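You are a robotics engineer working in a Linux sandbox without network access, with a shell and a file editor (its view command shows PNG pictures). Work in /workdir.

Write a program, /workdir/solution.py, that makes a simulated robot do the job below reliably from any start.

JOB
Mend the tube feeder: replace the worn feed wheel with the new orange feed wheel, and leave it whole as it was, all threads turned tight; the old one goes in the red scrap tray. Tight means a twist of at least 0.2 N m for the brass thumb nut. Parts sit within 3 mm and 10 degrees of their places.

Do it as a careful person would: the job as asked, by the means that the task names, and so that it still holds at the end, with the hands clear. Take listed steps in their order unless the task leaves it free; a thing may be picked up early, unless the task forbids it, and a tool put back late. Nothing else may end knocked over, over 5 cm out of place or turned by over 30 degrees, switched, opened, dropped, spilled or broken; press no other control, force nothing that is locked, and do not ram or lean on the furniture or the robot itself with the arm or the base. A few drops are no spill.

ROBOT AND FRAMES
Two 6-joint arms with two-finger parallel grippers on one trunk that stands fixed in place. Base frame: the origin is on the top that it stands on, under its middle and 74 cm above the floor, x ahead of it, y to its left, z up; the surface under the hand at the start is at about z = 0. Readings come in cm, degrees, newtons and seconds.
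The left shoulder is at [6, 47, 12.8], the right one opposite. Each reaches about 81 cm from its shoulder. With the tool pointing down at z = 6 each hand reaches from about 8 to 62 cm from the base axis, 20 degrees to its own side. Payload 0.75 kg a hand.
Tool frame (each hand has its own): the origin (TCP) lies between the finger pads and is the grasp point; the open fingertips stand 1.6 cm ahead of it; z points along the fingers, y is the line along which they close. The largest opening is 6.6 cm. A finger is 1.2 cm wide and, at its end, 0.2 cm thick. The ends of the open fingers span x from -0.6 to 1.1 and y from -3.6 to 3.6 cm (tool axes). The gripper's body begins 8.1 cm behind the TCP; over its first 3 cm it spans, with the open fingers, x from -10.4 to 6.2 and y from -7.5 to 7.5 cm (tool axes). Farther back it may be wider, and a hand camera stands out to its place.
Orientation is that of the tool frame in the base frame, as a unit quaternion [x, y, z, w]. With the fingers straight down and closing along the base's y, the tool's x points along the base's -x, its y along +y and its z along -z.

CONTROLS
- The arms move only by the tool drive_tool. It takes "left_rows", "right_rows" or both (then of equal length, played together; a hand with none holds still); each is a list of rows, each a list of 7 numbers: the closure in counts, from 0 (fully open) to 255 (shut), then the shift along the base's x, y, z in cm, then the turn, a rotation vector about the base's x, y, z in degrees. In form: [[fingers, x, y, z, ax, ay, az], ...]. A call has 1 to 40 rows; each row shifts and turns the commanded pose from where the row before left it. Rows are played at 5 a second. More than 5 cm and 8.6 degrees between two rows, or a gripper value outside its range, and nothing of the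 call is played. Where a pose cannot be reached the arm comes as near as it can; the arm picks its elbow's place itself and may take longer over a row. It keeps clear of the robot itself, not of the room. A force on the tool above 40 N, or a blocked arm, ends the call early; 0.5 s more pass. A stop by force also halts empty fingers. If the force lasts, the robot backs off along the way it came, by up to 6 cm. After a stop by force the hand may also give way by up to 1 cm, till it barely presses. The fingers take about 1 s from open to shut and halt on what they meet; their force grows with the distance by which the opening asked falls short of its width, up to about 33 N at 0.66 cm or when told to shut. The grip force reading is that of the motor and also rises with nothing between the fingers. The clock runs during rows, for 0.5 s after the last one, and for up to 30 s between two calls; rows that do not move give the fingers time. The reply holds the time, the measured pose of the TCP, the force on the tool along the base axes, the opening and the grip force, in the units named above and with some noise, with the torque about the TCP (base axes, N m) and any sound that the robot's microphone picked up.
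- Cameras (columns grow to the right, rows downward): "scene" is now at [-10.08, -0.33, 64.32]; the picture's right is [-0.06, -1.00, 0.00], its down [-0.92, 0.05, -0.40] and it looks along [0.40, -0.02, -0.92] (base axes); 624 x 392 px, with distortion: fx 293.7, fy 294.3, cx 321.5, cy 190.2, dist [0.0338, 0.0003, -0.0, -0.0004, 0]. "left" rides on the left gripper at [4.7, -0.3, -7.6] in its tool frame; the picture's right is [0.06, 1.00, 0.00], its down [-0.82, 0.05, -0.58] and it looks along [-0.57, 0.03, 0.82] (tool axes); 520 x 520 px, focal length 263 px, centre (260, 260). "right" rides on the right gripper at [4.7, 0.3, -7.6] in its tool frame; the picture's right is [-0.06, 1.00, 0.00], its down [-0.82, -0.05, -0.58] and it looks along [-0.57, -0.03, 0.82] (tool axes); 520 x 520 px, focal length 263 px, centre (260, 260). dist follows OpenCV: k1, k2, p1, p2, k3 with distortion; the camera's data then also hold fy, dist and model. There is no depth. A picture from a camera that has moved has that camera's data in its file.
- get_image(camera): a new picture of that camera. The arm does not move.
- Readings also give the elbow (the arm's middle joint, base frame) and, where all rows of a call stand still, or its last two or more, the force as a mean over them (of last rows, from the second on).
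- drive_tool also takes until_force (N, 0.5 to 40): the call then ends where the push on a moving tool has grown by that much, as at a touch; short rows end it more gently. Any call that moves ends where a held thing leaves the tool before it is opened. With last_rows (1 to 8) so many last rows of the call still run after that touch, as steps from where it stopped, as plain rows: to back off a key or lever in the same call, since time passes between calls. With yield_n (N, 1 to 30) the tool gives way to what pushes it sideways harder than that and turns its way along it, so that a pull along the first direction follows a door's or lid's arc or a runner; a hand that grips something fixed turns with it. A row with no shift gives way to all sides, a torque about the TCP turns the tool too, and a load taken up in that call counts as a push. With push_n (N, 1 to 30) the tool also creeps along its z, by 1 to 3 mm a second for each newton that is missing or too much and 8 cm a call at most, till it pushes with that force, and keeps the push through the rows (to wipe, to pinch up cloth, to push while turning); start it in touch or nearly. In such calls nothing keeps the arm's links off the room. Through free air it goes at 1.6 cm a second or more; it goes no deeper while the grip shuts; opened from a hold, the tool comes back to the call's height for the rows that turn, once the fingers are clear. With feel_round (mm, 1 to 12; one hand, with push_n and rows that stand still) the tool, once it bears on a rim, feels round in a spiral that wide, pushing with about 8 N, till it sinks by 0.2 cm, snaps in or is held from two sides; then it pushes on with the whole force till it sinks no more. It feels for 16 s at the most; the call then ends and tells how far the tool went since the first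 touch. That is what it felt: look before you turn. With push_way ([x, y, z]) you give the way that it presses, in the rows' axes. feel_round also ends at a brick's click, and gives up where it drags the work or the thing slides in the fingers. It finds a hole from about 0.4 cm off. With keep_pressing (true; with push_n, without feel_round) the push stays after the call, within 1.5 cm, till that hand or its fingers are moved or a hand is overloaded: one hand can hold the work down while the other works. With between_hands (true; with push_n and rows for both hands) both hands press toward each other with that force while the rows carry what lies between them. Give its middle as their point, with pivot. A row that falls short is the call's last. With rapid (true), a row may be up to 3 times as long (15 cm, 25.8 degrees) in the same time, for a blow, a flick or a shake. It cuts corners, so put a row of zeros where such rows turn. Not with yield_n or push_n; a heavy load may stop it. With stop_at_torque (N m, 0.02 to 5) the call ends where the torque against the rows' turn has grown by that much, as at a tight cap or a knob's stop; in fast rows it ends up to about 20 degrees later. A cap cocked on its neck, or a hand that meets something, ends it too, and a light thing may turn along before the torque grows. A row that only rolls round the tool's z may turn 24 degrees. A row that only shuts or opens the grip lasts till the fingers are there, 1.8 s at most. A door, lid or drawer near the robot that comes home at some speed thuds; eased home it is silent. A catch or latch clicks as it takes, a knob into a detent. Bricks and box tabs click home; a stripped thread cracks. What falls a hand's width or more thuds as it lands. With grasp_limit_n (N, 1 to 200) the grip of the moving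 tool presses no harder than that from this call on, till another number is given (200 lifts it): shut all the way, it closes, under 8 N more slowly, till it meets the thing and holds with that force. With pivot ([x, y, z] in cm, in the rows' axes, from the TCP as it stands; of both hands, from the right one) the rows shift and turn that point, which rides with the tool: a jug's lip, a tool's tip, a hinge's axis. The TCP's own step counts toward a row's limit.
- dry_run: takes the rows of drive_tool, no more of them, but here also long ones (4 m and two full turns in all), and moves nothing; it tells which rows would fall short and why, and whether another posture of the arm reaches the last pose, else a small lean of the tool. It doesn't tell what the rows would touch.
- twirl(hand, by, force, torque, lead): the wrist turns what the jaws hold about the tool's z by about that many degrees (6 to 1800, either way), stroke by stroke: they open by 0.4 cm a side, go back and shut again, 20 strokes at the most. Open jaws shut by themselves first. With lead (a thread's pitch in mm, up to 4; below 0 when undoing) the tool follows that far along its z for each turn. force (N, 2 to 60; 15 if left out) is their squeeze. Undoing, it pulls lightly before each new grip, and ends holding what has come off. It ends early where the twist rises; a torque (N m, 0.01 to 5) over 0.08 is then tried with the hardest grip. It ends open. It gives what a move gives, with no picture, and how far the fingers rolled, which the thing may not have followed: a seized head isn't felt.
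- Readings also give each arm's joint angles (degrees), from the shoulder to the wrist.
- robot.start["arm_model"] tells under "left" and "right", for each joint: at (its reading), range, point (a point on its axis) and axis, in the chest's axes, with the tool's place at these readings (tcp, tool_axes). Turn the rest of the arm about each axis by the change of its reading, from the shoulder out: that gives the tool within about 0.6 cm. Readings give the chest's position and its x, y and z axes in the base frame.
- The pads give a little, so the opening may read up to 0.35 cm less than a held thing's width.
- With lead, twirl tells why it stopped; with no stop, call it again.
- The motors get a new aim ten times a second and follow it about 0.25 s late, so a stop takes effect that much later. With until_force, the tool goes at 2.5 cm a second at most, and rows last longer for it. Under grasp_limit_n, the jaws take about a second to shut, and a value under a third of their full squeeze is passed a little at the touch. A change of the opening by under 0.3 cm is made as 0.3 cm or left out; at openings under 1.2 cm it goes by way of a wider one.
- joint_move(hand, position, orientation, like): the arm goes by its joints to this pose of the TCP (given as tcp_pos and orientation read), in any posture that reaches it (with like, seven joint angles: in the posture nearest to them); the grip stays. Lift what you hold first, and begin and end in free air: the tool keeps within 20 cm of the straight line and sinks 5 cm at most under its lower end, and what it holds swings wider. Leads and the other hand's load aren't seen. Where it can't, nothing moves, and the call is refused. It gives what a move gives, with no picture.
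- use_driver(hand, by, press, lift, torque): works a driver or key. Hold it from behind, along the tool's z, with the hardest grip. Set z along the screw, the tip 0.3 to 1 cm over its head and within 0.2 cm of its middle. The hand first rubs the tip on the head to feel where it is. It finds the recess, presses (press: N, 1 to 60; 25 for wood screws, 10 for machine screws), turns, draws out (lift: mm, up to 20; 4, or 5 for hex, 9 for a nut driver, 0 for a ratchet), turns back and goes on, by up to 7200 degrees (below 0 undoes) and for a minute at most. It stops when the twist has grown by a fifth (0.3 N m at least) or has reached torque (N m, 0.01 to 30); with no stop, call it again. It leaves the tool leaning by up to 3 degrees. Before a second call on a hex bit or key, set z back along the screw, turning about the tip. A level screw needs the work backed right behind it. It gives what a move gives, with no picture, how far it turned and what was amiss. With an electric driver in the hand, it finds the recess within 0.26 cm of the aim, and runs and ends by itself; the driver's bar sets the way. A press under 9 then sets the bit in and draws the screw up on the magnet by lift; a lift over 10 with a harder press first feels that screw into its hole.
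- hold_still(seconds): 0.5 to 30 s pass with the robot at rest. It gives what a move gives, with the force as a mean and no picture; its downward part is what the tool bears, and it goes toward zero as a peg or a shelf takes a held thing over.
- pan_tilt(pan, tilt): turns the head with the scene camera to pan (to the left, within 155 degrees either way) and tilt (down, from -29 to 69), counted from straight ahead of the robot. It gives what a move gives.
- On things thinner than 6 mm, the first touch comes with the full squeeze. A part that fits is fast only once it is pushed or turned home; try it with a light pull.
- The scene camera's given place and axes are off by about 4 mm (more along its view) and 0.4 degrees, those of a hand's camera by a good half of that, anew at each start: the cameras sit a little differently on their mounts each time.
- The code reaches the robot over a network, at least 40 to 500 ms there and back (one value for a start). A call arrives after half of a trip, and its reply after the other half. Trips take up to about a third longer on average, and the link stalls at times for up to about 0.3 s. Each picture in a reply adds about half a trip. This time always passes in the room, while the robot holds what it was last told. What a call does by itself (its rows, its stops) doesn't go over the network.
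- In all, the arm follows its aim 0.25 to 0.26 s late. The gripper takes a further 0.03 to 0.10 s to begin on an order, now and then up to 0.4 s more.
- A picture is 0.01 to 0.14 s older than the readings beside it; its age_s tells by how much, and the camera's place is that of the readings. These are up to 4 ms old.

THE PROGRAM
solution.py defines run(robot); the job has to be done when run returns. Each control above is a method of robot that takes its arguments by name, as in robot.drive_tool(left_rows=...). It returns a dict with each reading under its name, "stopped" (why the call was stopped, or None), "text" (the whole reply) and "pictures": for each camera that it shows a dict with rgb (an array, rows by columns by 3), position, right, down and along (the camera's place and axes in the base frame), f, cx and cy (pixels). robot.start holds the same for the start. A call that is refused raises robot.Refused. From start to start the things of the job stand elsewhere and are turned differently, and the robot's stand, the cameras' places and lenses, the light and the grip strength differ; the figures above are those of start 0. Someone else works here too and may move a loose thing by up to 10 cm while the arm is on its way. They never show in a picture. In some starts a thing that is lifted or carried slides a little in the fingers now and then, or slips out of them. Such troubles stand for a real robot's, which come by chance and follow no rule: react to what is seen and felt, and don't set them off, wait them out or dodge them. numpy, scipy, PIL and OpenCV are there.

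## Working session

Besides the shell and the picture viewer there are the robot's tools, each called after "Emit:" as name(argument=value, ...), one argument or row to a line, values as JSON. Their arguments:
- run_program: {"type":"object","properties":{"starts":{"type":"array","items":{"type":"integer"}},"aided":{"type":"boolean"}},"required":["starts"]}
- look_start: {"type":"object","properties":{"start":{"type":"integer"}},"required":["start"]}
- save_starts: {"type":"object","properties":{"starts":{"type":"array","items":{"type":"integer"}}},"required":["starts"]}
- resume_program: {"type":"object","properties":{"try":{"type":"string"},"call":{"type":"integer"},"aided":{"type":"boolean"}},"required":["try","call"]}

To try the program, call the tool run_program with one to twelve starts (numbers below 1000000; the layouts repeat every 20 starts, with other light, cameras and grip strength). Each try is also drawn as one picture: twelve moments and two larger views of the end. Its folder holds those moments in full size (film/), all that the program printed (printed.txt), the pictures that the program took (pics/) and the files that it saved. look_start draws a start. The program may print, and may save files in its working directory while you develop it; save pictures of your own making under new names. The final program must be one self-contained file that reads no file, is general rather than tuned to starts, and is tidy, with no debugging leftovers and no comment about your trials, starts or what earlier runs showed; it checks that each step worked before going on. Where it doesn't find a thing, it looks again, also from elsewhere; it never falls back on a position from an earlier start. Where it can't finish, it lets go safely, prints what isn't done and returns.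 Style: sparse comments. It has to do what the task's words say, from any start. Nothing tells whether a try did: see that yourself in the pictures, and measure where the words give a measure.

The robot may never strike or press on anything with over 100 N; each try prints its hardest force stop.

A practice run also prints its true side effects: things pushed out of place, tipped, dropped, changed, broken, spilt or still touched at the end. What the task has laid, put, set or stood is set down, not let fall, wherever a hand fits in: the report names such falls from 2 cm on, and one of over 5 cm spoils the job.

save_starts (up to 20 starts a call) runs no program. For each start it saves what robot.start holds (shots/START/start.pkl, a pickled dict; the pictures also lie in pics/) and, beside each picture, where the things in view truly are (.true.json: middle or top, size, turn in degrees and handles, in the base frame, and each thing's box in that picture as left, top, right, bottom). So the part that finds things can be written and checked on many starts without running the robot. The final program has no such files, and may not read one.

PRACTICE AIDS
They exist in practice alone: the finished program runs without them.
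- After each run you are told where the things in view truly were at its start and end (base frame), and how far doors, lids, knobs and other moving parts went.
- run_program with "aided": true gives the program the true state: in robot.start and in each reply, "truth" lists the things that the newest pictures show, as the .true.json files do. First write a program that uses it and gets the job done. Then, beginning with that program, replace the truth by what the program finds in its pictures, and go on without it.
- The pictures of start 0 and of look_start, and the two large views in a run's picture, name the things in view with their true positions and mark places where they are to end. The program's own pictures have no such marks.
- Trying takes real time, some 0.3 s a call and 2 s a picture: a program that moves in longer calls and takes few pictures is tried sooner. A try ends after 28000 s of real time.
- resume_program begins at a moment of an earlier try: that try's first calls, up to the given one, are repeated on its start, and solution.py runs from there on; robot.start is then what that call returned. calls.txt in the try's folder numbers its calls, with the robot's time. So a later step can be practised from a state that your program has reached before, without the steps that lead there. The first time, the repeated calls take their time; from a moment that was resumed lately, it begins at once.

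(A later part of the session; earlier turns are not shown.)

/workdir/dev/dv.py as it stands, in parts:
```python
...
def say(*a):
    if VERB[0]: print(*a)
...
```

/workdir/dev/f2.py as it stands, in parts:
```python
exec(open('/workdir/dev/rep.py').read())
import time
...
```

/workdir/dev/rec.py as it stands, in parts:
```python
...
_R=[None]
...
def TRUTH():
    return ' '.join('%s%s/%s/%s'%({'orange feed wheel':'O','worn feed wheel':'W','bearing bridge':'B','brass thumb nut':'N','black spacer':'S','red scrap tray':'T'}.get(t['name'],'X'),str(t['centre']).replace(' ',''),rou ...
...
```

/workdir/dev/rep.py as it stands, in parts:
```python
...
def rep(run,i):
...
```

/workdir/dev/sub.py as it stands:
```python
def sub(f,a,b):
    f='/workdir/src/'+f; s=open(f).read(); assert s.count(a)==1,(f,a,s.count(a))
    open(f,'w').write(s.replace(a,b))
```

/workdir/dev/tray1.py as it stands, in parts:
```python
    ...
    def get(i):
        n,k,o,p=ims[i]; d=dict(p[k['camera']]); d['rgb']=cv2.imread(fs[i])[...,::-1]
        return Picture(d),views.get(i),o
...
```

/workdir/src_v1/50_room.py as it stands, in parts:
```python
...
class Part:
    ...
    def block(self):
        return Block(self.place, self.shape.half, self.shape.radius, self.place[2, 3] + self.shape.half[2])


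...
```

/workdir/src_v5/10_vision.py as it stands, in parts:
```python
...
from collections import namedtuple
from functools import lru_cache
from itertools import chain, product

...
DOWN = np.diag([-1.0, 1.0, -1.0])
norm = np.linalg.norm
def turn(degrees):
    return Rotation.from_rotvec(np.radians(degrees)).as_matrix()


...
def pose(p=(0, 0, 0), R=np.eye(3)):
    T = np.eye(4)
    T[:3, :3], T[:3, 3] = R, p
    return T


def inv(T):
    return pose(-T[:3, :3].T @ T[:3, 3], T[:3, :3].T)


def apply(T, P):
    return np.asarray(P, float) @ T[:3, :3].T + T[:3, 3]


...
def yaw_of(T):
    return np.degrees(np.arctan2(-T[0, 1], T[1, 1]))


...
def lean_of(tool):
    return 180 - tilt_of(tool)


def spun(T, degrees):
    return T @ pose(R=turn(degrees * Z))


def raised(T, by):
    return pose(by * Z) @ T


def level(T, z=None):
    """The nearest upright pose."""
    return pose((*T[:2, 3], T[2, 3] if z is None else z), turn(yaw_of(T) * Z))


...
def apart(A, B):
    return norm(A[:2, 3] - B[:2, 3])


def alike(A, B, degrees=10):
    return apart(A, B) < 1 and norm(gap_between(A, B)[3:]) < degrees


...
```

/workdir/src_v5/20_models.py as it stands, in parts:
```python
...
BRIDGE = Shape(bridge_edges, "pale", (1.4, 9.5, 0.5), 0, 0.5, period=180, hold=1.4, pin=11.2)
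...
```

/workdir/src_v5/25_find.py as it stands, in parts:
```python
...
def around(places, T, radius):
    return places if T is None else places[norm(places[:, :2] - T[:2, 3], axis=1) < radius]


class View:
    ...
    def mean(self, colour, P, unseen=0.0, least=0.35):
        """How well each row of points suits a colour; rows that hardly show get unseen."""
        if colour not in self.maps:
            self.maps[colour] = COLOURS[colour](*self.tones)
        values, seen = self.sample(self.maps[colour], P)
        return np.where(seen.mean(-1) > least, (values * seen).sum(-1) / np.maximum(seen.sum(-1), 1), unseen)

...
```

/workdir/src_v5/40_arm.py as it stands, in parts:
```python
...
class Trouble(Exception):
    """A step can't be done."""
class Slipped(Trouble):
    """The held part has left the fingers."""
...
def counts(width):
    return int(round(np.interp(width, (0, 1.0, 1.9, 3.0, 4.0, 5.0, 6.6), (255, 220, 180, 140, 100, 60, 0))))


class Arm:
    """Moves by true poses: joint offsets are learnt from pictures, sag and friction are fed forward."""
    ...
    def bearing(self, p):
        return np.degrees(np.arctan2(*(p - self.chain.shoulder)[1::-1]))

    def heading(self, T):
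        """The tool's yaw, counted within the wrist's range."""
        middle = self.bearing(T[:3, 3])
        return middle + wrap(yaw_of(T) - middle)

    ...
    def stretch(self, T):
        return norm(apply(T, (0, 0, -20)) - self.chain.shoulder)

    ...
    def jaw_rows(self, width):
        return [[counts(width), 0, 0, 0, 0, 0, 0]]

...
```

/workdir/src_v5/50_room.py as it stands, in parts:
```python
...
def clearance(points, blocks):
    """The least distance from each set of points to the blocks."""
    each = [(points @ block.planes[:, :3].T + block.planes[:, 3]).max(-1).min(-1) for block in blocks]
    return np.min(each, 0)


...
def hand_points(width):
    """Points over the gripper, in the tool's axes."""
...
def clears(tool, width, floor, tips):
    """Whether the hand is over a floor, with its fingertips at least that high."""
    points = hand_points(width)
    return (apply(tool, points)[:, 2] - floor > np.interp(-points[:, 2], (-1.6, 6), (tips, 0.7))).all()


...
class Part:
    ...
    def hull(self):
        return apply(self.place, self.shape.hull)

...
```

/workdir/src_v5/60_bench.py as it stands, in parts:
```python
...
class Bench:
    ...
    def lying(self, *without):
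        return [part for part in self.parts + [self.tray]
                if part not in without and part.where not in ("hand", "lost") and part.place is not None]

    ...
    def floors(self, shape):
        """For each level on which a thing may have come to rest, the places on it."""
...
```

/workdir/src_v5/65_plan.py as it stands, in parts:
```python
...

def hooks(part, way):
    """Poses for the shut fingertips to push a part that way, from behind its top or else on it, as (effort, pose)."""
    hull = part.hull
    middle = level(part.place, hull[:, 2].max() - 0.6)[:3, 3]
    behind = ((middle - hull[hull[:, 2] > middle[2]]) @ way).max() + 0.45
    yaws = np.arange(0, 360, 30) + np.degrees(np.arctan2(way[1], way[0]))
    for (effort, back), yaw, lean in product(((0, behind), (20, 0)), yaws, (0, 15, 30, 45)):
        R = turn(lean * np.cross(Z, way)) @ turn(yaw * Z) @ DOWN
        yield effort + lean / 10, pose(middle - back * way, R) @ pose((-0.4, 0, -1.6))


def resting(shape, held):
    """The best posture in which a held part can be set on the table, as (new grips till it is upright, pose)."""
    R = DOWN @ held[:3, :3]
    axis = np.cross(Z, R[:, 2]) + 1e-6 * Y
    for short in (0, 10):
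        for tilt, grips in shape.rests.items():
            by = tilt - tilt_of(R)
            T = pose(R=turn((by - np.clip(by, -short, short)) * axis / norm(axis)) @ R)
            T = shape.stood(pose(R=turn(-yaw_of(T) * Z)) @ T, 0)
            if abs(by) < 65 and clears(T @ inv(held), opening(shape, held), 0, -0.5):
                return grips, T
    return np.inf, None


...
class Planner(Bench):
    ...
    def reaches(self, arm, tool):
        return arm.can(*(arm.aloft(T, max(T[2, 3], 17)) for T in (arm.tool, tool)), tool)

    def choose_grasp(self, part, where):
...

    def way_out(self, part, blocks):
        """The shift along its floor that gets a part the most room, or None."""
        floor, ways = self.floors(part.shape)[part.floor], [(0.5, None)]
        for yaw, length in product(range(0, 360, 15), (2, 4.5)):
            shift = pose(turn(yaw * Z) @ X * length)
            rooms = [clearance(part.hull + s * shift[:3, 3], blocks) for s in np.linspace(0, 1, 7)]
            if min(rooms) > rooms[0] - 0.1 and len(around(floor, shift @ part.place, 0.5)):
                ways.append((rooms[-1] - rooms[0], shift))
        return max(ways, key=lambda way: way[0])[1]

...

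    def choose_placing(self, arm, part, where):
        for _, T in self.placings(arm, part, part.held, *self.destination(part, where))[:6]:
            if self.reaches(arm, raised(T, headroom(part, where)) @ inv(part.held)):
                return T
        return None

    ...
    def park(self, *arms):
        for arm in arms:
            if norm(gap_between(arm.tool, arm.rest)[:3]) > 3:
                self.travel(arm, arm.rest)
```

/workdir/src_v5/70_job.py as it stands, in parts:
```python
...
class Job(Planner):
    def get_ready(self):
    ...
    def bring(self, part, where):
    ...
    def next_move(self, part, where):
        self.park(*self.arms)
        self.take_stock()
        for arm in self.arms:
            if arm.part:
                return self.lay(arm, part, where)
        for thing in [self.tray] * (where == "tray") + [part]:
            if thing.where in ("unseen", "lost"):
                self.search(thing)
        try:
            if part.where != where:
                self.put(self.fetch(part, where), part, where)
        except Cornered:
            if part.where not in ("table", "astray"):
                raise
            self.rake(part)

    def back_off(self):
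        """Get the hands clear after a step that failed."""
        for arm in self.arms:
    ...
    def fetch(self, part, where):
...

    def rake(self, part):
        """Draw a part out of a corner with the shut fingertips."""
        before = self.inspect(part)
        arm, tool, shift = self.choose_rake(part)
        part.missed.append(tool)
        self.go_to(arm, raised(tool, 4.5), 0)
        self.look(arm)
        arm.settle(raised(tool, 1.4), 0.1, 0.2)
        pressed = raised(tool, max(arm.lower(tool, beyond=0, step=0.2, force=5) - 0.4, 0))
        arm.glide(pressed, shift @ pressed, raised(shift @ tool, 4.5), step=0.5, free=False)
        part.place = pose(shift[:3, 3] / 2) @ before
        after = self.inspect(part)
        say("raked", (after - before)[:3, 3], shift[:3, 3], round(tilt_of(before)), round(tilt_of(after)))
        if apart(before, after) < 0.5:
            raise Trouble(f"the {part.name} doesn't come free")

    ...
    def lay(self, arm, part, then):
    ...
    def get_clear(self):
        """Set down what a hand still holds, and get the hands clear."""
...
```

```bash
cd /workdir && cat > /tmp/e.py <<'EOF'
exec(open('/workdir/dev/sub.py').read())
s=open('/workdir/src/65_plan.py').read()
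a=s.index('def hooks(part, way):'); b=s.index('def resting(')
s=s[:a]+'''def hooks(part, way):
    """Poses for the shut fingertips to push a part that way, from behind its top or else on it, as (effort, pose)."""
    top, side = part.hull[:, 2].max() - 0.6, np.cross(Z, way)
    yaws = np.arange(0, 360, 30) + np.degrees(np.arctan2(way[1], way[0]))
    for along in (0, -7.5, 7.5) if part.shape is BRIDGE and abs(part.place[:3, 1] @ way) < 0.7 else (0,):
        middle = level(part.place @ pose(along * Y), top)[:3, 3]
        rim = part.hull[part.hull[:, 2] > top] - middle
        behind = (-rim[abs(rim @ side) < 1.5] @ way).max(initial=0) + 0.45
        for (effort, back), yaw, lean in product(((0, behind), (20, 0)), yaws, (0, 15, 30, 45)):
            tips = pose(middle - back * way, turn(lean * side) @ turn(yaw * Z) @ DOWN)
            yield effort + lean / 10 + abs(along) / 2, tips @ pose((-0.4, 0, -1.6))


'''+s[b:]
a=s.index('    def way_out('); b=s.index('    def choose_placing(')
s=s[:a]+'''    def ways_out(self, part, blocks):
        """Shifts along its floor that get a part more room, the best of each direction, as (room gained, shift)."""
        floor, ways = self.floors(part.shape)[part.floor], {}
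        for yaw, length in product(range(0, 360, 15), (2, 4.5, part.shape.half[1])):
            shift = pose(spun(self.feeder, yaw)[:3, 0] * length)
            rooms = clearance((part.hull + np.linspace(0, shift[:3, 3], 9)[:, None])[:, :, None], blocks)
            gain = (np.minimum(rooms[-1], 4) - np.minimum(rooms[0], 4)).mean() - length / 20
            if rooms.min() > rooms[0].min() - 0.1 and len(around(floor, shift @ part.place, 0.5)):
                ways[yaw] = max(ways.get(yaw, (0, None)), (gain, shift), key=lambda way: way[0])
        return [way for way in ways.values() if way[0] > 0.2]

    def choose_rake(self, part):
        """An arm, the pose in which its shut fingertips hook a cornered part, and the shift that frees it."""
        blocks, options = [block for block in self.blocks(part) if block.top > part.floor + 0.1], []
        for gain, shift in self.ways_out(part, blocks):
            for effort, tool in hooks(part, shift[:3, 3] / norm(shift[:3, 3])):
                points = apply(tool, hand_points(0))
                room = clearance(np.vstack([points + p for p in (0, 1.5 * Z, 4.5 * Z, shift[:3, 3])]), blocks)
                effort += 10 * max(0.8 - room, 0) - 4 * gain + 4 * sum(alike(tool, T, 35) for T in part.missed)
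                for arm in self.arms if room > 0.1 and clears(tool, 0, part.floor, 0) else ():
                    twist = abs(arm.heading(tool) - arm.bearing(tool[:3, 3]))
                    if twist < 150 and arm.stretch(raised(tool, 4.5)) < arm.REACH:
                        options.append((effort + (twist / 100) ** 2, arm, tool, shift))
        for _, arm, tool, shift in sorted(options, key=lambda option: option[0])[:60]:
            if self.reaches(arm, tool) and self.reaches(arm, shift @ tool):
                say("rake", arm.side, round(_, 1), "yaw", round(arm.heading(tool)), "lean", round(lean_of(tool)), "back", round(apart(tool @ pose((0.4, 0, 1.6)), part.place), 1), shift[:3, 3], "from", apply(inv(self.feeder), part.place[:3, 3]))
                return arm, tool, shift
        raise Trouble(f"no hand gets at the {part.name}")

'''+s[b:]
open('/workdir/src/65_plan.py','w').write(s)
sub('70_job.py', '''                return self.lay(arm, part, where)
''', '''                return self.lay(arm, arm.part, where if arm.part is part else "table")
''')
sub('70_job.py', '''                raise
            self.rake(part)

''', '''                raise
            self.make_room(part)

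''')
sub('70_job.py', '''    def rake(self, part):
''', '''    def make_room(self, part):
        """Lay aside what lies close by a cornered part, or else draw the part out."""
        for other in self.lying(part, self.tray):
            if other.where in ("table", "astray") and clearance(other.hull, part.blocks()) < 3.5:
                with suppress(Cornered):
                    return self.lay(self.fetch(other, "table"), other, "table")
        self.rake(part)

    def rake(self, part):
''')
sub('70_job.py', '''        """Draw a part out of a corner with the shut fingertips."""
''', '')
sub('10_vision.py', '''from functools import lru_cache
''', '''from contextlib import suppress
from functools import lru_cache
''')
EOF
python3 /tmp/e.py; cat dev/tray1.py | head -20; cat > dev/mc_bridge.py <<'EOF'
exec(open('/workdir/dev/rep.py').read())
import random, time, collections
R=random.Random(int(sys.argv[1])); stats=collections.Counter()
globals()['say']=lambda *a: None
runs=[f'022_start{s}' for s in range(64,76)]
for it in range(int(sys.argv[2])):
    run=R.choice(runs); j,arm,view=rep(run,30)
    b=[p for p in j.parts if p.shape is BRIDGE][0]
    for p in j.parts[:2]:
        if p.where!='table': p.where='lost'
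    for _ in range(200):
        T=j.feeder@pose((R.choice([-1,-1,-1,1])*R.uniform(5.9,9),R.uniform(-12,12),0.5),turn(R.gauss(0,10)*Z))
        if clearance(apply(T,BRIDGE.hull),j.blocks(b))>0.02: break
    else: continue
    b.place,b.where,b.floor=T,'table',0.0
    trace=[]; t=time.time()
    for step in range(5):
        try:
            a,h=j.choose_grasp(b,'feeder'); trace.append('G%d'%round(abs(h[0,3]))); break
        except Cornered: pass
        near=[o for o in j.lying(b,j.tray) if o.where=='table' and clearance(o.hull,b.blocks())<3.5]
        if near: near[0].where='lost'; trace.append('N'); continue
        try:
            a,tool,shift=j.choose_rake(b)
        except Trouble: trace.append('FAIL'); break
        tip=(tool@pose((0.4,0,1.6)))[:3,3]; loc=apply(inv(b.place),tip)
        trace.append('R(tip %.1f,%.1f lean %d by %s)'%(loc[0],loc[1],lean_of(tool),shift[:2,3].round(1))); b.place=shift@b.place
    stats[' '.join(x[0] for x in trace)]+=1
    if len(trace)>1 or trace[0][0]!='G': print(run,j.feeder[:2,3].round(),apply(inv(j.feeder),T[:3,3])[:2].round(1),round(yaw_of(T)),*trace,'%.1fs'%(time.time()-t),flush=True)
print(stats)
EOF
timeout 500 python3 dev/mc_bridge.py 1 60
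```

```text
exec(open('/workdir/dev/dv.py').read())
def load(run):
    log,views=pickle.load(open(f'/workdir/runs/{run}/log.pkl','rb'))
    fs=[f for f in sorted(glob.glob(f'/workdir/runs/{run}/pics/*.png'),key=lambda f:int(f.split('/')[-1].split('_')[0])) if not f.split('/')[-1].startswith('000')]
    ims=[l for l in log if l[0]=='get_image']
    def get(i):
        n,k,o,p=ims[i]; d=dict(p[k['camera']]); d['rgb']=cv2.imread(fs[i])[...,::-1]
        return Picture(d),views.get(i),o
    return get
if __name__=='__main__':
  out=[]
  for run,idx in (('010_start1',(45,46,47)),('010_start18',(53,54,55))):
    get=load(run)
    for i in idx:
        pic,v,o=get(i); mask_fingers(pic,v['mount'],v['width'])
        t=[t for t in o['truth'] if t['name']=='red scrap tray'][0]; 
        if i==idx[0]: print(t)
        for n,w,pl,h in v['parts']:
            if n==v['held']: mask_out(pic,inv(v['mount'])@h,WORN.hull,3)
        view=View(pic,v['tool']@v['mount'])
022_start67 [27. -5.] [-7.9  2.6] -5 N R(tip 1.9,0.2 lean 15 by [-2. -0.]) G0 10.2s
022_start75 [23.  5.] [-7.5  1.5] -7 R(tip 2.0,-0.9 lean 30 by [-3.9  2.3]) G0 11.5s
022_start73 [18.  5.] [-7.1 -3.7] 4 R(tip 2.0,7.4 lean 30 by [-2. -0.]) G5 6.8s
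022_start70 [28.  1.] [-7.3 -4.5] 0 N N R(tip 2.7,-9.6 lean 0 by [-2.6  9.2]) G0 8.0s
022_start65 [28. -5.] [-7.1 -5.6] 11 N N R(tip 0.7,-10.0 lean 15 by [-2.4  9.2]) G0 6.9s
022_start74 [28. -6.] [-7.1 -2.4] -6 N N R(tip 2.2,-9.3 lean 15 by [-3.2  3.2]) G0 7.9s
022_start72 [23. -0.] [-7.5 -9.8] -1 N G5 0.2s
022_start75 [23.  5.] [-7.4  5.9] -9 R(tip 2.0,-0.8 lean 30 by [-3.9  2.3]) G0 7.0s
022_start73 [18.  5.] [-7.5  5.9] -8 R(tip 1.4,-9.9 lean 0 by [-0.   9.5]) G0 7.6s
022_start74 [28. -6.] [-8.  -2.4] -6 N G4 0.2s
022_start67 [27. -5.] [-6.4  3.7] -1 N R(tip 2.3,8.9 lean 0 by [-3.9 -2.3]) G0 6.6s
022_start75 [23.  5.] [-7.   5.8] -8 R(tip 2.2,9.2 lean 0 by [-3.9 -2.2]) G0 8.9s
022_start66 [13.  9.] [-6.3 -7.1] -1 FAIL 0.4s
022_start72 [23. -0.] [-7.4 -9.3] 0 N G5 0.2s
022_start64 [23.  5.] [-7.   2.5] 3 N R(tip 2.1,9.4 lean 30 by [-3.2 -3.2]) G0 9.2s
022_start72 [23. -0.] [-8.2  5.3] 0 N G5 0.2s
022_start72 [23. -0.] [-7.  -2.3] 6 N R(tip 1.9,7.8 lean 15 by [-4.4 -1.1]) G0 6.5s
022_start70 [28.  1.] [-8.2  4.3] 9 N G4 0.1s
Counter({'G': 42, 'R G': 5, 'N G': 5, 'N R G': 4, 'N N R G': 3, 'F': 1})
```

```bash
cd /workdir && cat > /tmp/e.py <<'EOF'
exec(open('/workdir/dev/sub.py').read())
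sub('65_plan.py', '''    for along in (0, -7.5, 7.5) if part.shape is BRIDGE and abs(part.place[:3, 1] @ way) < 0.7 else (0,):
''', '''    lengthwise, alongs = part.place[:3, 1] @ way, [0]
    if part.shape is BRIDGE:
        alongs = [0, -6.5, 6.5] if abs(lengthwise) < 0.35 else [-8.5 * lengthwise] if abs(lengthwise) > 0.95 else []
    for along in alongs:
''')
EOF
python3 /tmp/e.py; timeout 500 python3 dev/mc_bridge.py 1 100; cat > dev/t_bridge.py <<'EOF'


import random
RND = random.Random(); PLAN = dict(left=None)
_send = Arm.send
def send(self, rows, free=False, **k):
    part = self.part
    moving = any(abs(v) > 1e-6 for r in rows for v in r[1:4])
    if part is None or part.shape is not BRIDGE or PLAN['left'] is None or not moving or any(r[0] < 250 for r in rows) or not free or len(rows) < 10:
        return _send(self, rows, free, **k)
    n = RND.randrange(1, len(rows)); PLAN['left'] = None
    c = counts(part.span + 0.6)
    _send(self, rows[:n] + [[c, *r[1:]] for r in rows[n:n + 3]] + [[c, 0, 0, 0, 0, 0, 0]] * 2)
    PLAN['at'] = apply(inv(FEED[0].feeder), (self.tool @ part.held)[:3, 3]).round(1)
    say("DROP", PLAN['at'])
    _send(self, self.jaw_rows(0) * 2)
    raise Slipped("test drop")
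Arm.send = send
FEED = []
def mend(self):
    FEED.append(self)
    RND.seed(SEED + int(1000 * self.robot.start['left_tcp_pos'][0] + 100000 * self.robot.start['right_tcp_pos'][1]))
    self.get_ready()
    for part in self.parts[:2]:
        self.bring(part, "table")
    part = self.parts[2]; out = []
    for k in range(N):
        t0 = _R[0].t; first = RND.random() < 0.5; PLAN['at'] = None
        try:
            if first: PLAN['left'] = 1
            self.bring(part, "table")
            if not first: PLAN['left'] = 1
            self.bring(part, "feeder"); ok = True
        except Hopeless as e:
            ok = False; self.get_clear()
        say("SAMPLE", PLAN['at'], "ok" if ok else "FAIL", round(_R[0].t - t0), "s", "" if ok else TRUTH()); out.append("-+"[ok])
        if not ok: break
    self.park(*self.arms); print(*out)
Job.mend = mend; Job.report = lambda self: None
SEED, N = 1, 8
EOF
./build.sh dev/rec.py dev/t_bridge.py
```

```text
022_start67 [27. -5.] [-7.9  2.6] -5 N R(tip 1.9,0.2 lean 15 by [-2. -0.]) G0 5.5s
022_start75 [23.  5.] [-7.5  1.5] -7 R(tip 2.0,-0.3 lean 30 by [-4.3  1.2]) G0 4.0s
022_start73 [18.  5.] [-7.1 -3.7] 4 R(tip 0.3,-10.2 lean 0 by [-2.5  9.2]) G0 5.4s
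022_start70 [28.  1.] [-7.3 -4.5] 0 N N R(tip 1.9,0.0 lean 30 by [-4.5 -0. ]) G0 5.9s
022_start65 [28. -5.] [-7.1 -5.6] 11 N N R(tip 1.9,6.6 lean 15 by [-4.3 -1.2]) G0 5.5s
022_start74 [28. -6.] [-7.1 -2.4] -6 N N R(tip 1.9,-6.3 lean 15 by [-4.5  0. ]) G0 4.0s
022_start72 [23. -0.] [-7.5 -9.8] -1 N G5 0.3s
022_start75 [23.  5.] [-7.4  5.9] -9 R(tip 2.0,-0.2 lean 30 by [-4.3  1.2]) G0 4.5s
022_start73 [18.  5.] [-7.5  5.9] -8 R(tip 2.0,-0.2 lean 30 by [-1.9  0.5]) G0 4.0s
022_start74 [28. -6.] [-8.  -2.4] -6 N G4 0.3s
022_start67 [27. -5.] [-6.4  3.7] -1 N R(tip 0.5,10.2 lean 0 by [-2.4 -9.2]) G0 6.4s
022_start75 [23.  5.] [-7.   5.8] -8 R(tip 1.9,-6.7 lean 15 by [-4.3  1.2]) G0 4.7s
022_start66 [13.  9.] [-6.3 -7.1] -1 FAIL 0.6s
022_start72 [23. -0.] [-7.4 -9.3] 0 N G5 0.3s
022_start64 [23.  5.] [-7.   2.5] 3 N R(tip 1.9,6.4 lean 30 by [-4.5  0. ]) G0 5.5s
022_start72 [23. -0.] [-8.2  5.3] 0 N G5 0.3s
022_start72 [23. -0.] [-7.  -2.3] 6 N R(tip 1.9,6.3 lean 15 by [-4.5  0. ]) G0 4.5s
022_start70 [28.  1.] [-8.2  4.3] 9 N G4 0.3s
022_start67 [27. -5.] [-6.7 -6.1] 5 N R(tip 2.2,-7.3 lean 0 by [-4.3  1.2]) G0 6.3s
022_start70 [28.  1.] [-7.6  2.6] 7 N N R(tip 2.0,-0.2 lean 29 by [-4.5 -0. ]) G0 4.8s
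022_start66 [13.  9.] [-6.4  6.2] -1 N N R(tip 1.9,6.5 lean 0 by [-4.5 -0. ]) G0 6.8s
022_start72 [23. -0.] [-7.6 10.7] 4 N G0 0.3s
022_start68 [18.  5.] [-7.8 -1.3] 2 N R(tip 1.9,6.4 lean 15 by [-2.  0.]) G3 6.7s
022_start67 [27. -5.] [-7.3  4.8] -8 N R(tip 1.9,-6.2 lean 15 by [-4.5 -0. ]) G0 5.5s
022_start66 [13.  9.] [-7.3  5.4] -2 N FAIL 0.8s
022_start72 [23. -0.] [-7.  -5.3] -6 N G5 0.3s
022_start66 [13.  9.] [-7.6  5.2] 0 N G5 0.3s
022_start66 [13.  9.] [-7.3  6.8] -3 N N R(tip 1.9,0.1 lean 30 by [-2. -0.]) G0 4.9s
022_start71 [13.  5.] [-6.1 -4.5] 0 FAIL 0.7s
022_start71 [13.  5.] [-6.2  6.9] -1 R(tip 0.6,-10.2 lean 45 by [-1.2  4.3]) G0 1.2s
022_start66 [13.  9.] [-6.6  6.5] 1 N N R(tip 1.9,6.5 lean 0 by [-4.5 -0. ]) G0 6.3s
022_start70 [28.  1.] [-7.2 -3.3] -6 N N R(tip 1.9,-6.3 lean 15 by [-4.5 -0. ]) G0 4.6s
Counter({'G': 68, 'N N R G': 8, 'N G': 8, 'N R G': 7, 'R G': 6, 'F': 2, 'N F': 1})
```

Emit:
run_program(
  starts=[16,4,2,5,13,17,10,11],
  aided=true,
)

```text
start 16: the program ran to its end; ended at 1469 s after 967 calls; force stops 0; side effects: fd bridge was dropped, not set down; picture: runs/031_start16/film.png
truly, at the start (base frame, cm): orange feed wheel middle [35.8, 23.8, 1.0], turned -43.0 degrees; orange feed wheel middle [23.0, -2.3, 6.6], turned -90.0 degrees; bearing bridge middle [23.0, 0.0, 9.8], turned -90.0 degrees; brass thumb nut middle [23.0, 8.0, 11.3], turned -90.0 degrees; brass thumb nut middle [23.0, -8.0, 11.3], turned -90.0 degrees; worn feed wheel middle [23.0, 2.3, 6.6], turned -90.0 degrees; scrap top [25.0, -27.0, 0.4], turned -90.0 degrees; leaflet middle [46.3, -10.7, 13.3], turned -83.0 degrees; red scrap tray middle [25.0, -27.0, 1.5], turned -90.0 degrees
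truly, at the end (base frame, cm): orange feed wheel middle [35.8, 23.8, 1.0], turned -43.0 degrees; orange feed wheel middle [23.0, -2.3, 6.6], turned -90.0 degrees; bearing bridge middle [23.0, 0.0, 9.8], turned -90.0 degrees; brass thumb nut middle [24.6, 19.9, 1.0], turned -7.0 degrees; brass thumb nut middle [12.7, -15.9, 1.0], turned -4.0 degrees; worn feed wheel middle [23.0, 2.3, 6.6], turned -90.0 degrees; scrap top [25.0, -27.0, 0.4], turned -90.0 degrees; red scrap tray middle [25.0, -27.0, 1.5], turned -90.0 degrees; leaflet middle [46.3, -10.7, 13.3], turned -83.0 degrees
Trying the bridge again: test drop.
Trying the bridge again: test drop.
Trying the bridge again: it slipped out of the fingers.
Trying the bridge again: test drop.
Trying the bridge again: test drop.
Trying the bridge again: test drop.
Trying the bridge again: test drop.
Trying the bridge again: it slipped out of the fingers.
Trying the bridge again: it slipped out of the fingers.
Trying the bridge again: test drop.
Trying the bridge again: it slipped out of the fingers.
Trying the bridge again: test drop.
+ + + + + + + +

start 4: the program ran to its end; ended at 576 s after 335 calls; force stops 0; side effects: fd nut b on the floor; picture: runs/031_start4/film.png
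truly, at the start (base frame, cm): orange feed wheel middle [12.6, 0.5, 1.0], turned -32.0 degrees; orange feed wheel middle [23.0, 2.7, 6.6], turned -90.0 degrees; bearing bridge middle [23.0, 5.0, 9.8], turned -90.0 degrees; brass thumb nut middle [23.0, 13.0, 11.3], turned -90.0 degrees; brass thumb nut middle [23.0, -3.0, 11.3], turned -90.0 degrees; worn feed wheel middle [23.0, 7.3, 6.6], turned -90.0 degrees; scrap top [25.0, -22.0, 0.4], turned -90.0 degrees; leaflet middle [49.8, 13.2, 13.3], turned -106.0 degrees; red scrap tray middle [25.0, -22.0, 1.5], turned -90.0 degrees
truly, at the end (base frame, cm): orange feed wheel middle [12.6, 0.5, 1.0], turned -32.0 degrees; orange feed wheel middle [23.0, 2.7, 6.6], turned -90.0 degrees; bearing bridge middle [23.0, 5.0, 9.8], turned -90.0 degrees; brass thumb nut middle [21.9, 24.2, 1.0], turned 3.0 degrees; worn feed wheel middle [23.0, 7.3, 6.6], turned -90.0 degrees; scrap top [25.0, -22.0, 0.4], turned -90.0 degrees; red scrap tray middle [25.0, -22.0, 1.5], turned -90.0 degrees; leaflet middle [49.8, 13.2, 13.3], turned -106.0 degrees
Trying the right thumb nut again: it slipped out of the fingers.
Stopped: the right thumb nut is nowhere to be seen.

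start 2: the program ran to its end; ended at 1721 s after 1139 calls; force stops 0; side effects: none; picture: runs/031_start2/film.png
truly, at the start (base frame, cm): orange feed wheel middle [10.1, 21.9, 1.0], turned 2.0 degrees; orange feed wheel middle [13.0, -2.3, 6.6], turned -90.0 degrees; bearing bridge middle [13.0, 0.0, 9.8], turned -90.0 degrees; brass thumb nut middle [13.0, 8.0, 11.3], turned -90.0 degrees; brass thumb nut middle [13.0, -8.0, 11.3], turned -90.0 degrees; worn feed wheel middle [13.0, 2.3, 6.6], turned -90.0 degrees; scrap top [15.0, -27.0, 0.4], turned -90.0 degrees; leaflet middle [46.8, -11.6, 13.3], turned -103.0 degrees; red scrap tray middle [15.0, -27.0, 1.5], turned -90.0 degrees
truly, at the end (base frame, cm): orange feed wheel middle [10.1, 21.9, 1.0], turned 2.0 degrees; orange feed wheel middle [13.0, -2.3, 6.6], turned -90.0 degrees; bearing bridge middle [13.0, 0.0, 9.8], turned -90.0 degrees; brass thumb nut middle [19.5, 18.3, 1.0], turned 12.0 degrees; brass thumb nut middle [25.3, -13.8, 1.0], turned -26.0 degrees; worn feed wheel middle [13.0, 2.3, 6.6], turned -90.0 degrees; scrap top [15.0, -27.0, 0.4], turned -90.0 degrees; red scrap tray middle [15.0, -27.0, 1.5], turned -90.0 degrees; leaflet middle [46.8, -11.6, 13.3], turned -103.0 degrees
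Trying the bridge again: test drop.
Trying the bridge again: it slipped out of the fingers.
Trying the bridge again: test drop.
Trying the bridge again: test drop.
Trying the bridge again: test drop.
Trying the bridge again: test drop.
Trying the bridge again: test drop.
Trying the bridge again: test drop.
Trying the bridge again: test drop.
Trying the bridge again: it slipped out of the fingers.
+ + + + + + + +

start 5: the program ran to its end; ended at 1228 s after 782 calls; force stops 0; side effects: none; picture: runs/031_start5/film.png
truly, at the start (base frame, cm): orange feed wheel middle [16.9, 3.9, 1.0], turned 175.0 degrees; orange feed wheel middle [28.0, -7.3, 6.6], turned -90.0 degrees; bearing bridge middle [28.0, -5.0, 9.8], turned -90.0 degrees; brass thumb nut middle [28.0, 3.0, 11.3], turned -90.0 degrees; brass thumb nut middle [28.0, -13.0, 11.3], turned -90.0 degrees; worn feed wheel middle [28.0, -2.7, 6.6], turned -90.0 degrees; scrap top [30.0, -32.0, 0.4], turned -90.0 degrees; red scrap tray middle [30.0, -32.0, 1.5], turned -90.0 degrees; leaflet middle [54.8, -18.7, 13.3], turned -91.0 degrees
truly, at the end (base frame, cm): orange feed wheel middle [16.9, 3.9, 1.0], turned 175.0 degrees; black spacer middle [28.0, -2.7, 8.4], turned -90.0 degrees; orange feed wheel middle [28.0, -7.3, 6.6], turned -90.0 degrees; black spacer middle [28.0, -7.3, 8.4], turned -90.0 degrees; bearing bridge middle [18.3, -13.1, 1.5], turned -79.0 degrees; brass thumb nut middle [28.1, 14.1, 1.0], turned 8.0 degrees; brass thumb nut middle [16.1, -13.8, 1.0], turned 7.0 degrees; worn feed wheel middle [28.0, -2.7, 6.6], turned -90.0 degrees; scrap top [30.0, -32.0, 0.4], turned -90.0 degrees; red scrap tray middle [30.0, -32.0, 1.5], turned -90.0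 degrees; leaflet middle [54.8, -18.7, 13.3], turned -91.0 degrees
Trying the bridge again: test drop.
Trying the bridge again: test drop.
Trying the bridge again: test drop.
Trying the bridge again: the bridge isn't where it was seen.
Trying the bridge again: the bridge isn't where it was seen.
Trying the bridge again: the bridge isn't where it was seen.
Trying the bridge again: the bridge isn't where it was seen.
Trying the bridge again: the bridge isn't where it was seen.
Trying the bridge again: the bridge isn't where it was seen.
Trying the bridge again: the bridge isn't where it was seen.
Trying the bridge again: the bridge isn't where it was seen.
Trying the bridge again: the bridge isn't where it was seen.
Trying the bridge again: the bridge isn't where it was seen.
Trying the bridge again: the bridge isn't where it was seen.
Trying the bridge again: the bridge isn't where it was seen.
+ + -

start 13: the program ran to its end; ended at 1870 s after 1049 calls; force stops 0; side effects: none; picture: runs/031_start13/film.png
truly, at the start (base frame, cm): orange feed wheel middle [32.9, 6.0, 1.0], turned 1.0 degrees; orange feed wheel middle [18.0, 2.7, 6.6], turned -90.0 degrees; bearing bridge middle [18.0, 5.0, 9.8], turned -90.0 degrees; brass thumb nut middle [18.0, 13.0, 11.3], turned -90.0 degrees; brass thumb nut middle [18.0, -3.0, 11.3], turned -90.0 degrees; worn feed wheel middle [18.0, 7.3, 6.6], turned -90.0 degrees; scrap top [20.0, -22.0, 0.4], turned -90.0 degrees; leaflet middle [47.2, 9.6, 13.3], turned -92.0 degrees; red scrap tray middle [20.0, -22.0, 1.5], turned -90.0 degrees
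truly, at the end (base frame, cm): orange feed wheel middle [34.6, 6.2, 1.0], turned 1.0 degrees; orange feed wheel middle [18.0, 2.7, 6.6], turned -90.0 degrees; bearing bridge middle [18.0, 5.0, 9.8], turned -90.0 degrees; brass thumb nut middle [20.5, 23.9, 1.0], turned 2.0 degrees; brass thumb nut middle [28.4, -9.8, 1.0], turned -26.0 degrees; worn feed wheel middle [18.0, 7.3, 6.6], turned -91.0 degrees; scrap top [20.0, -22.0, 0.4], turned -90.0 degrees; red scrap tray middle [20.0, -22.0, 1.5], turned -90.0 degrees; leaflet middle [47.2, 9.6, 13.3], turned -92.0 degrees
Trying the bridge again: test drop.
Trying the bridge again: test drop.
Trying the bridge again: test drop.
Trying the bridge again: test drop.
Trying the bridge again: test drop.
Trying the bridge again: test drop.
Trying the bridge again: test drop.
Trying the bridge again: test drop.
+ + + + + + + +

start 17: the program ran to its end; ended at 1553 s after 1046 calls; force stops 0; side effects: none; picture: runs/031_start17/film.png
truly, at the start (base frame, cm): orange feed wheel middle [20.0, 3.2, 1.0], turned 149.0 degrees; orange feed wheel middle [33.0, 2.7, 6.6], turned -90.0 degrees; bearing bridge middle [33.0, 5.0, 9.8], turned -90.0 degrees; brass thumb nut middle [33.0, 13.0, 11.3], turned -90.0 degrees; brass thumb nut middle [33.0, -3.0, 11.3], turned -90.0 degrees; worn feed wheel middle [33.0, 7.3, 6.6], turned -90.0 degrees; scrap top [35.0, -22.0, 0.4], turned -90.0 degrees; red scrap tray middle [35.0, -22.0, 1.5], turned -90.0 degrees; leaflet middle [58.3, 12.7, 13.3], turned -82.0 degrees
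truly, at the end (base frame, cm): orange feed wheel middle [20.0, 3.2, 1.0], turned 149.0 degrees; orange feed wheel middle [33.0, 2.7, 6.6], turned -90.0 degrees; bearing bridge middle [33.0, 5.0, 9.8], turned -90.0 degrees; brass thumb nut middle [33.7, 24.1, 1.0], turned -4.0 degrees; brass thumb nut middle [21.7, -6.1, 1.0], turned -8.0 degrees; worn feed wheel middle [33.0, 7.3, 6.6], turned -90.0 degrees; scrap top [35.0, -22.0, 0.4], turned -90.0 degrees; red scrap tray middle [35.0, -22.0, 1.5], turned -90.0 degrees
Trying the bridge again: test drop.
Trying the bridge again: test drop.
Trying the bridge again: test drop.
Trying the bridge again: it slipped out of the fingers.
Trying the bridge again: test drop.
Trying the bridge again: test drop.
Trying the bridge again: it slipped out of the fingers.
Trying the bridge again: test drop.
Trying the bridge again: test drop.
Trying the bridge again: test drop.
+ + + + + + + +

start 10: the program ran to its end; ended at 706 s after 409 calls; force stops 0; side effects: none; picture: runs/031_start10/film.png
truly, at the start (base frame, cm): orange feed wheel middle [30.8, 23.2, 1.0], turned 100.0 degrees; orange feed wheel middle [28.0, -2.3, 6.6], turned -90.0 degrees; bearing bridge middle [28.0, 0.0, 9.8], turned -90.0 degrees; brass thumb nut middle [28.0, 8.0, 11.3], turned -90.0 degrees; brass thumb nut middle [28.0, -8.0, 11.3], turned -90.0 degrees; worn feed wheel middle [28.0, 2.3, 6.6], turned -90.0 degrees; scrap top [30.0, -27.0, 0.4], turned -90.0 degrees; leaflet middle [54.6, 12.9, 13.3], turned -71.0 degrees; red scrap tray middle [30.0, -27.0, 1.5], turned -90.0 degrees
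truly, at the end (base frame, cm): orange feed wheel middle [30.8, 23.2, 1.0], turned 100.0 degrees; black spacer middle [28.0, 2.3, 8.4], turned -89.0 degrees; orange feed wheel middle [28.0, -2.3, 6.6], turned -90.0 degrees; black spacer middle [28.0, -2.3, 8.4], turned -90.0 degrees; bearing bridge middle [36.9, 0.3, 3.4], turned -114.0 degrees; brass thumb nut middle [13.8, 12.1, 1.0], turned 1.0 degrees; brass thumb nut middle [15.7, -8.3, 1.0], turned 5.0 degrees; worn feed wheel middle [28.0, 2.3, 6.6], turned -90.0 degrees; scrap top [30.0, -27.0, 0.4], turned -90.0 degrees; red scrap tray middle [30.0, -27.0, 1.5], turned -90.0 degrees; leaflet middle [54.6, 12.9, 13.3], turned -71.0 degrees
Trying the left thumb nut again: it slipped out of the fingers.
Trying the bridge again: test drop.
Trying the bridge again: the bridge isn't where it was seen.
Trying the bridge again: the bridge isn't where it was seen.
Trying the bridge again: the bridge isn't where it was seen.
Trying the bridge again: the bridge isn't where it was seen.
Trying the bridge again: the bridge isn't where it was seen.
Trying the bridge again: the bridge isn't where it was seen.
Trying the bridge again: the bridge isn't where it was seen.
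Trying the bridge again: the bridge isn't where it was seen.
Trying the bridge again: the bridge isn't where it was seen.
Trying the bridge again: the bridge isn't where it was seen.
Trying the bridge again: the bridge isn't where it was seen.
Trying the bridge again: the bridge isn't where it was seen.
Trying the bridge again: the bridge isn't where it was seen.
Trying the bridge again: the bridge isn't where it was seen.
Trying the bridge again: the bridge isn't where it was seen.
-

start 11: the program ran to its end; ended at 875 s after 556 calls; force stops 0; side effects: none; picture: runs/031_start11/film.png
truly, at the start (base frame, cm): orange feed wheel middle [7.7, 30.9, 1.0], turned 76.0 degrees; orange feed wheel middle [13.0, 2.7, 6.6], turned -90.0 degrees; bearing bridge middle [13.0, 5.0, 9.8], turned -90.0 degrees; brass thumb nut middle [13.0, 13.0, 11.3], turned -90.0 degrees; brass thumb nut middle [13.0, -3.0, 11.3], turned -90.0 degrees; worn feed wheel middle [13.0, 7.3, 6.6], turned -90.0 degrees; scrap top [15.0, -22.0, 0.4], turned -90.0 degrees; leaflet middle [47.0, 13.0, 13.3], turned -82.0 degrees; red scrap tray middle [15.0, -22.0, 1.5], turned -90.0 degrees
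truly, at the end (base frame, cm): orange feed wheel middle [7.7, 30.9, 1.0], turned 76.0 degrees; black spacer middle [13.0, 7.3, 8.4], turned -89.0 degrees; orange feed wheel middle [13.0, 2.7, 6.6], turned -90.0 degrees; black spacer middle [13.0, 2.7, 8.4], turned -90.0 degrees; bearing bridge middle [4.9, 5.8, 1.4], turned -72.0 degrees; brass thumb nut middle [1.6, 22.3, 1.0], turned -37.0 degrees; brass thumb nut middle [25.4, -9.6, 1.0], turned -33.0 degrees; worn feed wheel middle [13.0, 7.3, 6.6], turned -90.0 degrees; scrap top [15.0, -22.0, 0.4], turned -90.0 degrees; red scrap tray middle [15.0, -22.0, 1.5], turned -90.0 degrees; leaflet middle [47.0, 13.0, 13.3], turned -82.0 degrees
Trying the bridge again: test drop.
Trying the bridge again: it slipped out of the fingers.
Trying the bridge again: test drop.
Trying the bridge again: no hand gets at the bridge.
Trying the bridge again: the bridge isn't where it was seen.
Trying the bridge again: the bridge isn't where it was seen.
Trying the bridge again: the bridge isn't where it was seen.
Trying the bridge again: the bridge isn't where it was seen.
Trying the bridge again: the bridge isn't where it was seen.
Trying the bridge again: the bridge isn't where it was seen.
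Trying the bridge again: the bridge isn't where it was seen.
Trying the bridge again: the bridge isn't where it was seen.
Trying the bridge again: the bridge isn't where it was seen.
Trying the bridge again: the bridge isn't where it was seen.
Trying the bridge again: the bridge isn't where it was seen.
+ -
```

```bash
cd /workdir && grep -h "DROP\|SAMPLE\|TROUBLE it slip\|\] rake" runs/031_start16/log.txt | sed 's/ O\[.*//' | cut -c1-130; for s in 16 2 17 11; do echo == $s; grep -B6 "TROUBLE it slipped" runs/031_start$s/log.txt | grep "travel\|STOPPED\|held" | sed 's/the held thing.*//' | cut -c1-200; done
```

```text
[187 p28] DROP [-7.5 17.8  5.5]
[242 p41] SAMPLE [-7.5 17.8  5.5] ok 116 s 
[264 p46] DROP [-7.8 18.2 14.1]
[317 p59] SAMPLE [-7.8 18.2 14.1] ok 108 s 
[340 p64] TROUBLE it slipped out of the fingers
[370 p72] DROP [-7.  16.5 13.7]
[429 p86] SAMPLE [-7.  16.5 13.7] ok 157 s 
[454 p91] DROP [-7.  16.6 10. ]
[506 p104] SAMPLE [-7.  16.6 10. ] ok 108 s 
[562 p117] DROP [-2.9  7.3 13.6]
[614 p129] SAMPLE [-2.9  7.3 13.6] ok 152 s 
[636 p134] DROP [-7.8 18.3 13.6]
[726 p155] SAMPLE [-7.8 18.3 13.6] ok 167 s 
[750 p160] TROUBLE it slipped out of the fingers
[782 p167] TROUBLE it slipped out of the fingers
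[813 p175] DROP [-1.9  0.7 13.4]
[841 p181] TROUBLE it slipped out of the fingers
[887 p193] SAMPLE [-1.9  0.7 13.4] ok 237 s 
[907 p198] DROP [-7.7 18.1  4.8]
[965 p211] SAMPLE [-7.7 18.1  4.8] ok 116 s 
== 16
[337 p64] held bridge 0.82 154 [0.14 0.01 1.36] change [-0.12  0.01 -0.02 -0.2  -0.87 -0.09] 2.73
[339 p64] travel left [13.91 19.86  6.35] -120 via [22.4 -0.  15.5] [14.6 18.4 15.5] [14.6 18.4  6.4] [13.9 19.9  6.4]
[340 p64] drive_tool STOPPED stopped in row 16 (left hand): 
[747 p160] held bridge 0.86 159 [0.28 0.03 1.56] change [ 0.    0.03  0.05 -0.59 -0.04  0.1 ] 2.73
[749 p160] travel left [13.85 19.77  6.56] -120 via [22.4  0.1 14.9] [15.2 16.6 14.9] [15.2 16.6  6.6] [13.8 19.8  6.6]
[750 p160] drive_tool STOPPED stopped in row 1 (left hand): 
[779 p167] held bridge 0.82 153 [0.21 0.03 1.47] change [-0.02  0.03 -0.01 -0.48 -0.17 -0.  ] 2.73
[781 p167] travel left [13.88 19.83  6.47] -120 via [22.4  0.  14.9] [15.3 16.6 14.9] [15.3 16.6  6.5] [13.9 19.8  6.5]
[782 p167] drive_tool STOPPED stopped in row 6 (left hand): 
[841 p181] drive_tool STOPPED stopped in row 9 (left hand): 
== 2
[333 p60] drive_tool STOPPED stopped in row 8 (right hand): 
[1083 p226] held bridge 0.76 144 [ 0.31 -0.01  1.95] change [ 0.06 -0.02 -0.15  0.73  0.77 -0.2 ] 2.74
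[1087 p226] drive_tool STOPPED stopped in row 3 (right hand): 
== 17
[462 p87] drive_tool STOPPED stopped in row 5 (left hand): 
[676 p136] drive_tool STOPPED stopped in row 9 (left hand): 
== 11
[280 p46] held bridge 0.82 152 [0.26 0.02 1.41] change [-0.04  0.02  0.02 -0.14 -0.09  0.12] 2.72
[282 p46] travel left [26.12 15.77  6.41] -60 via [13.5  4.4 14.9] [22.4 12.5 14.9] [22.4 12.5  7.9] [26.1 15.8  7.9]
[283 p46] drive_tool STOPPED stopped in row 14 (left hand): 
```

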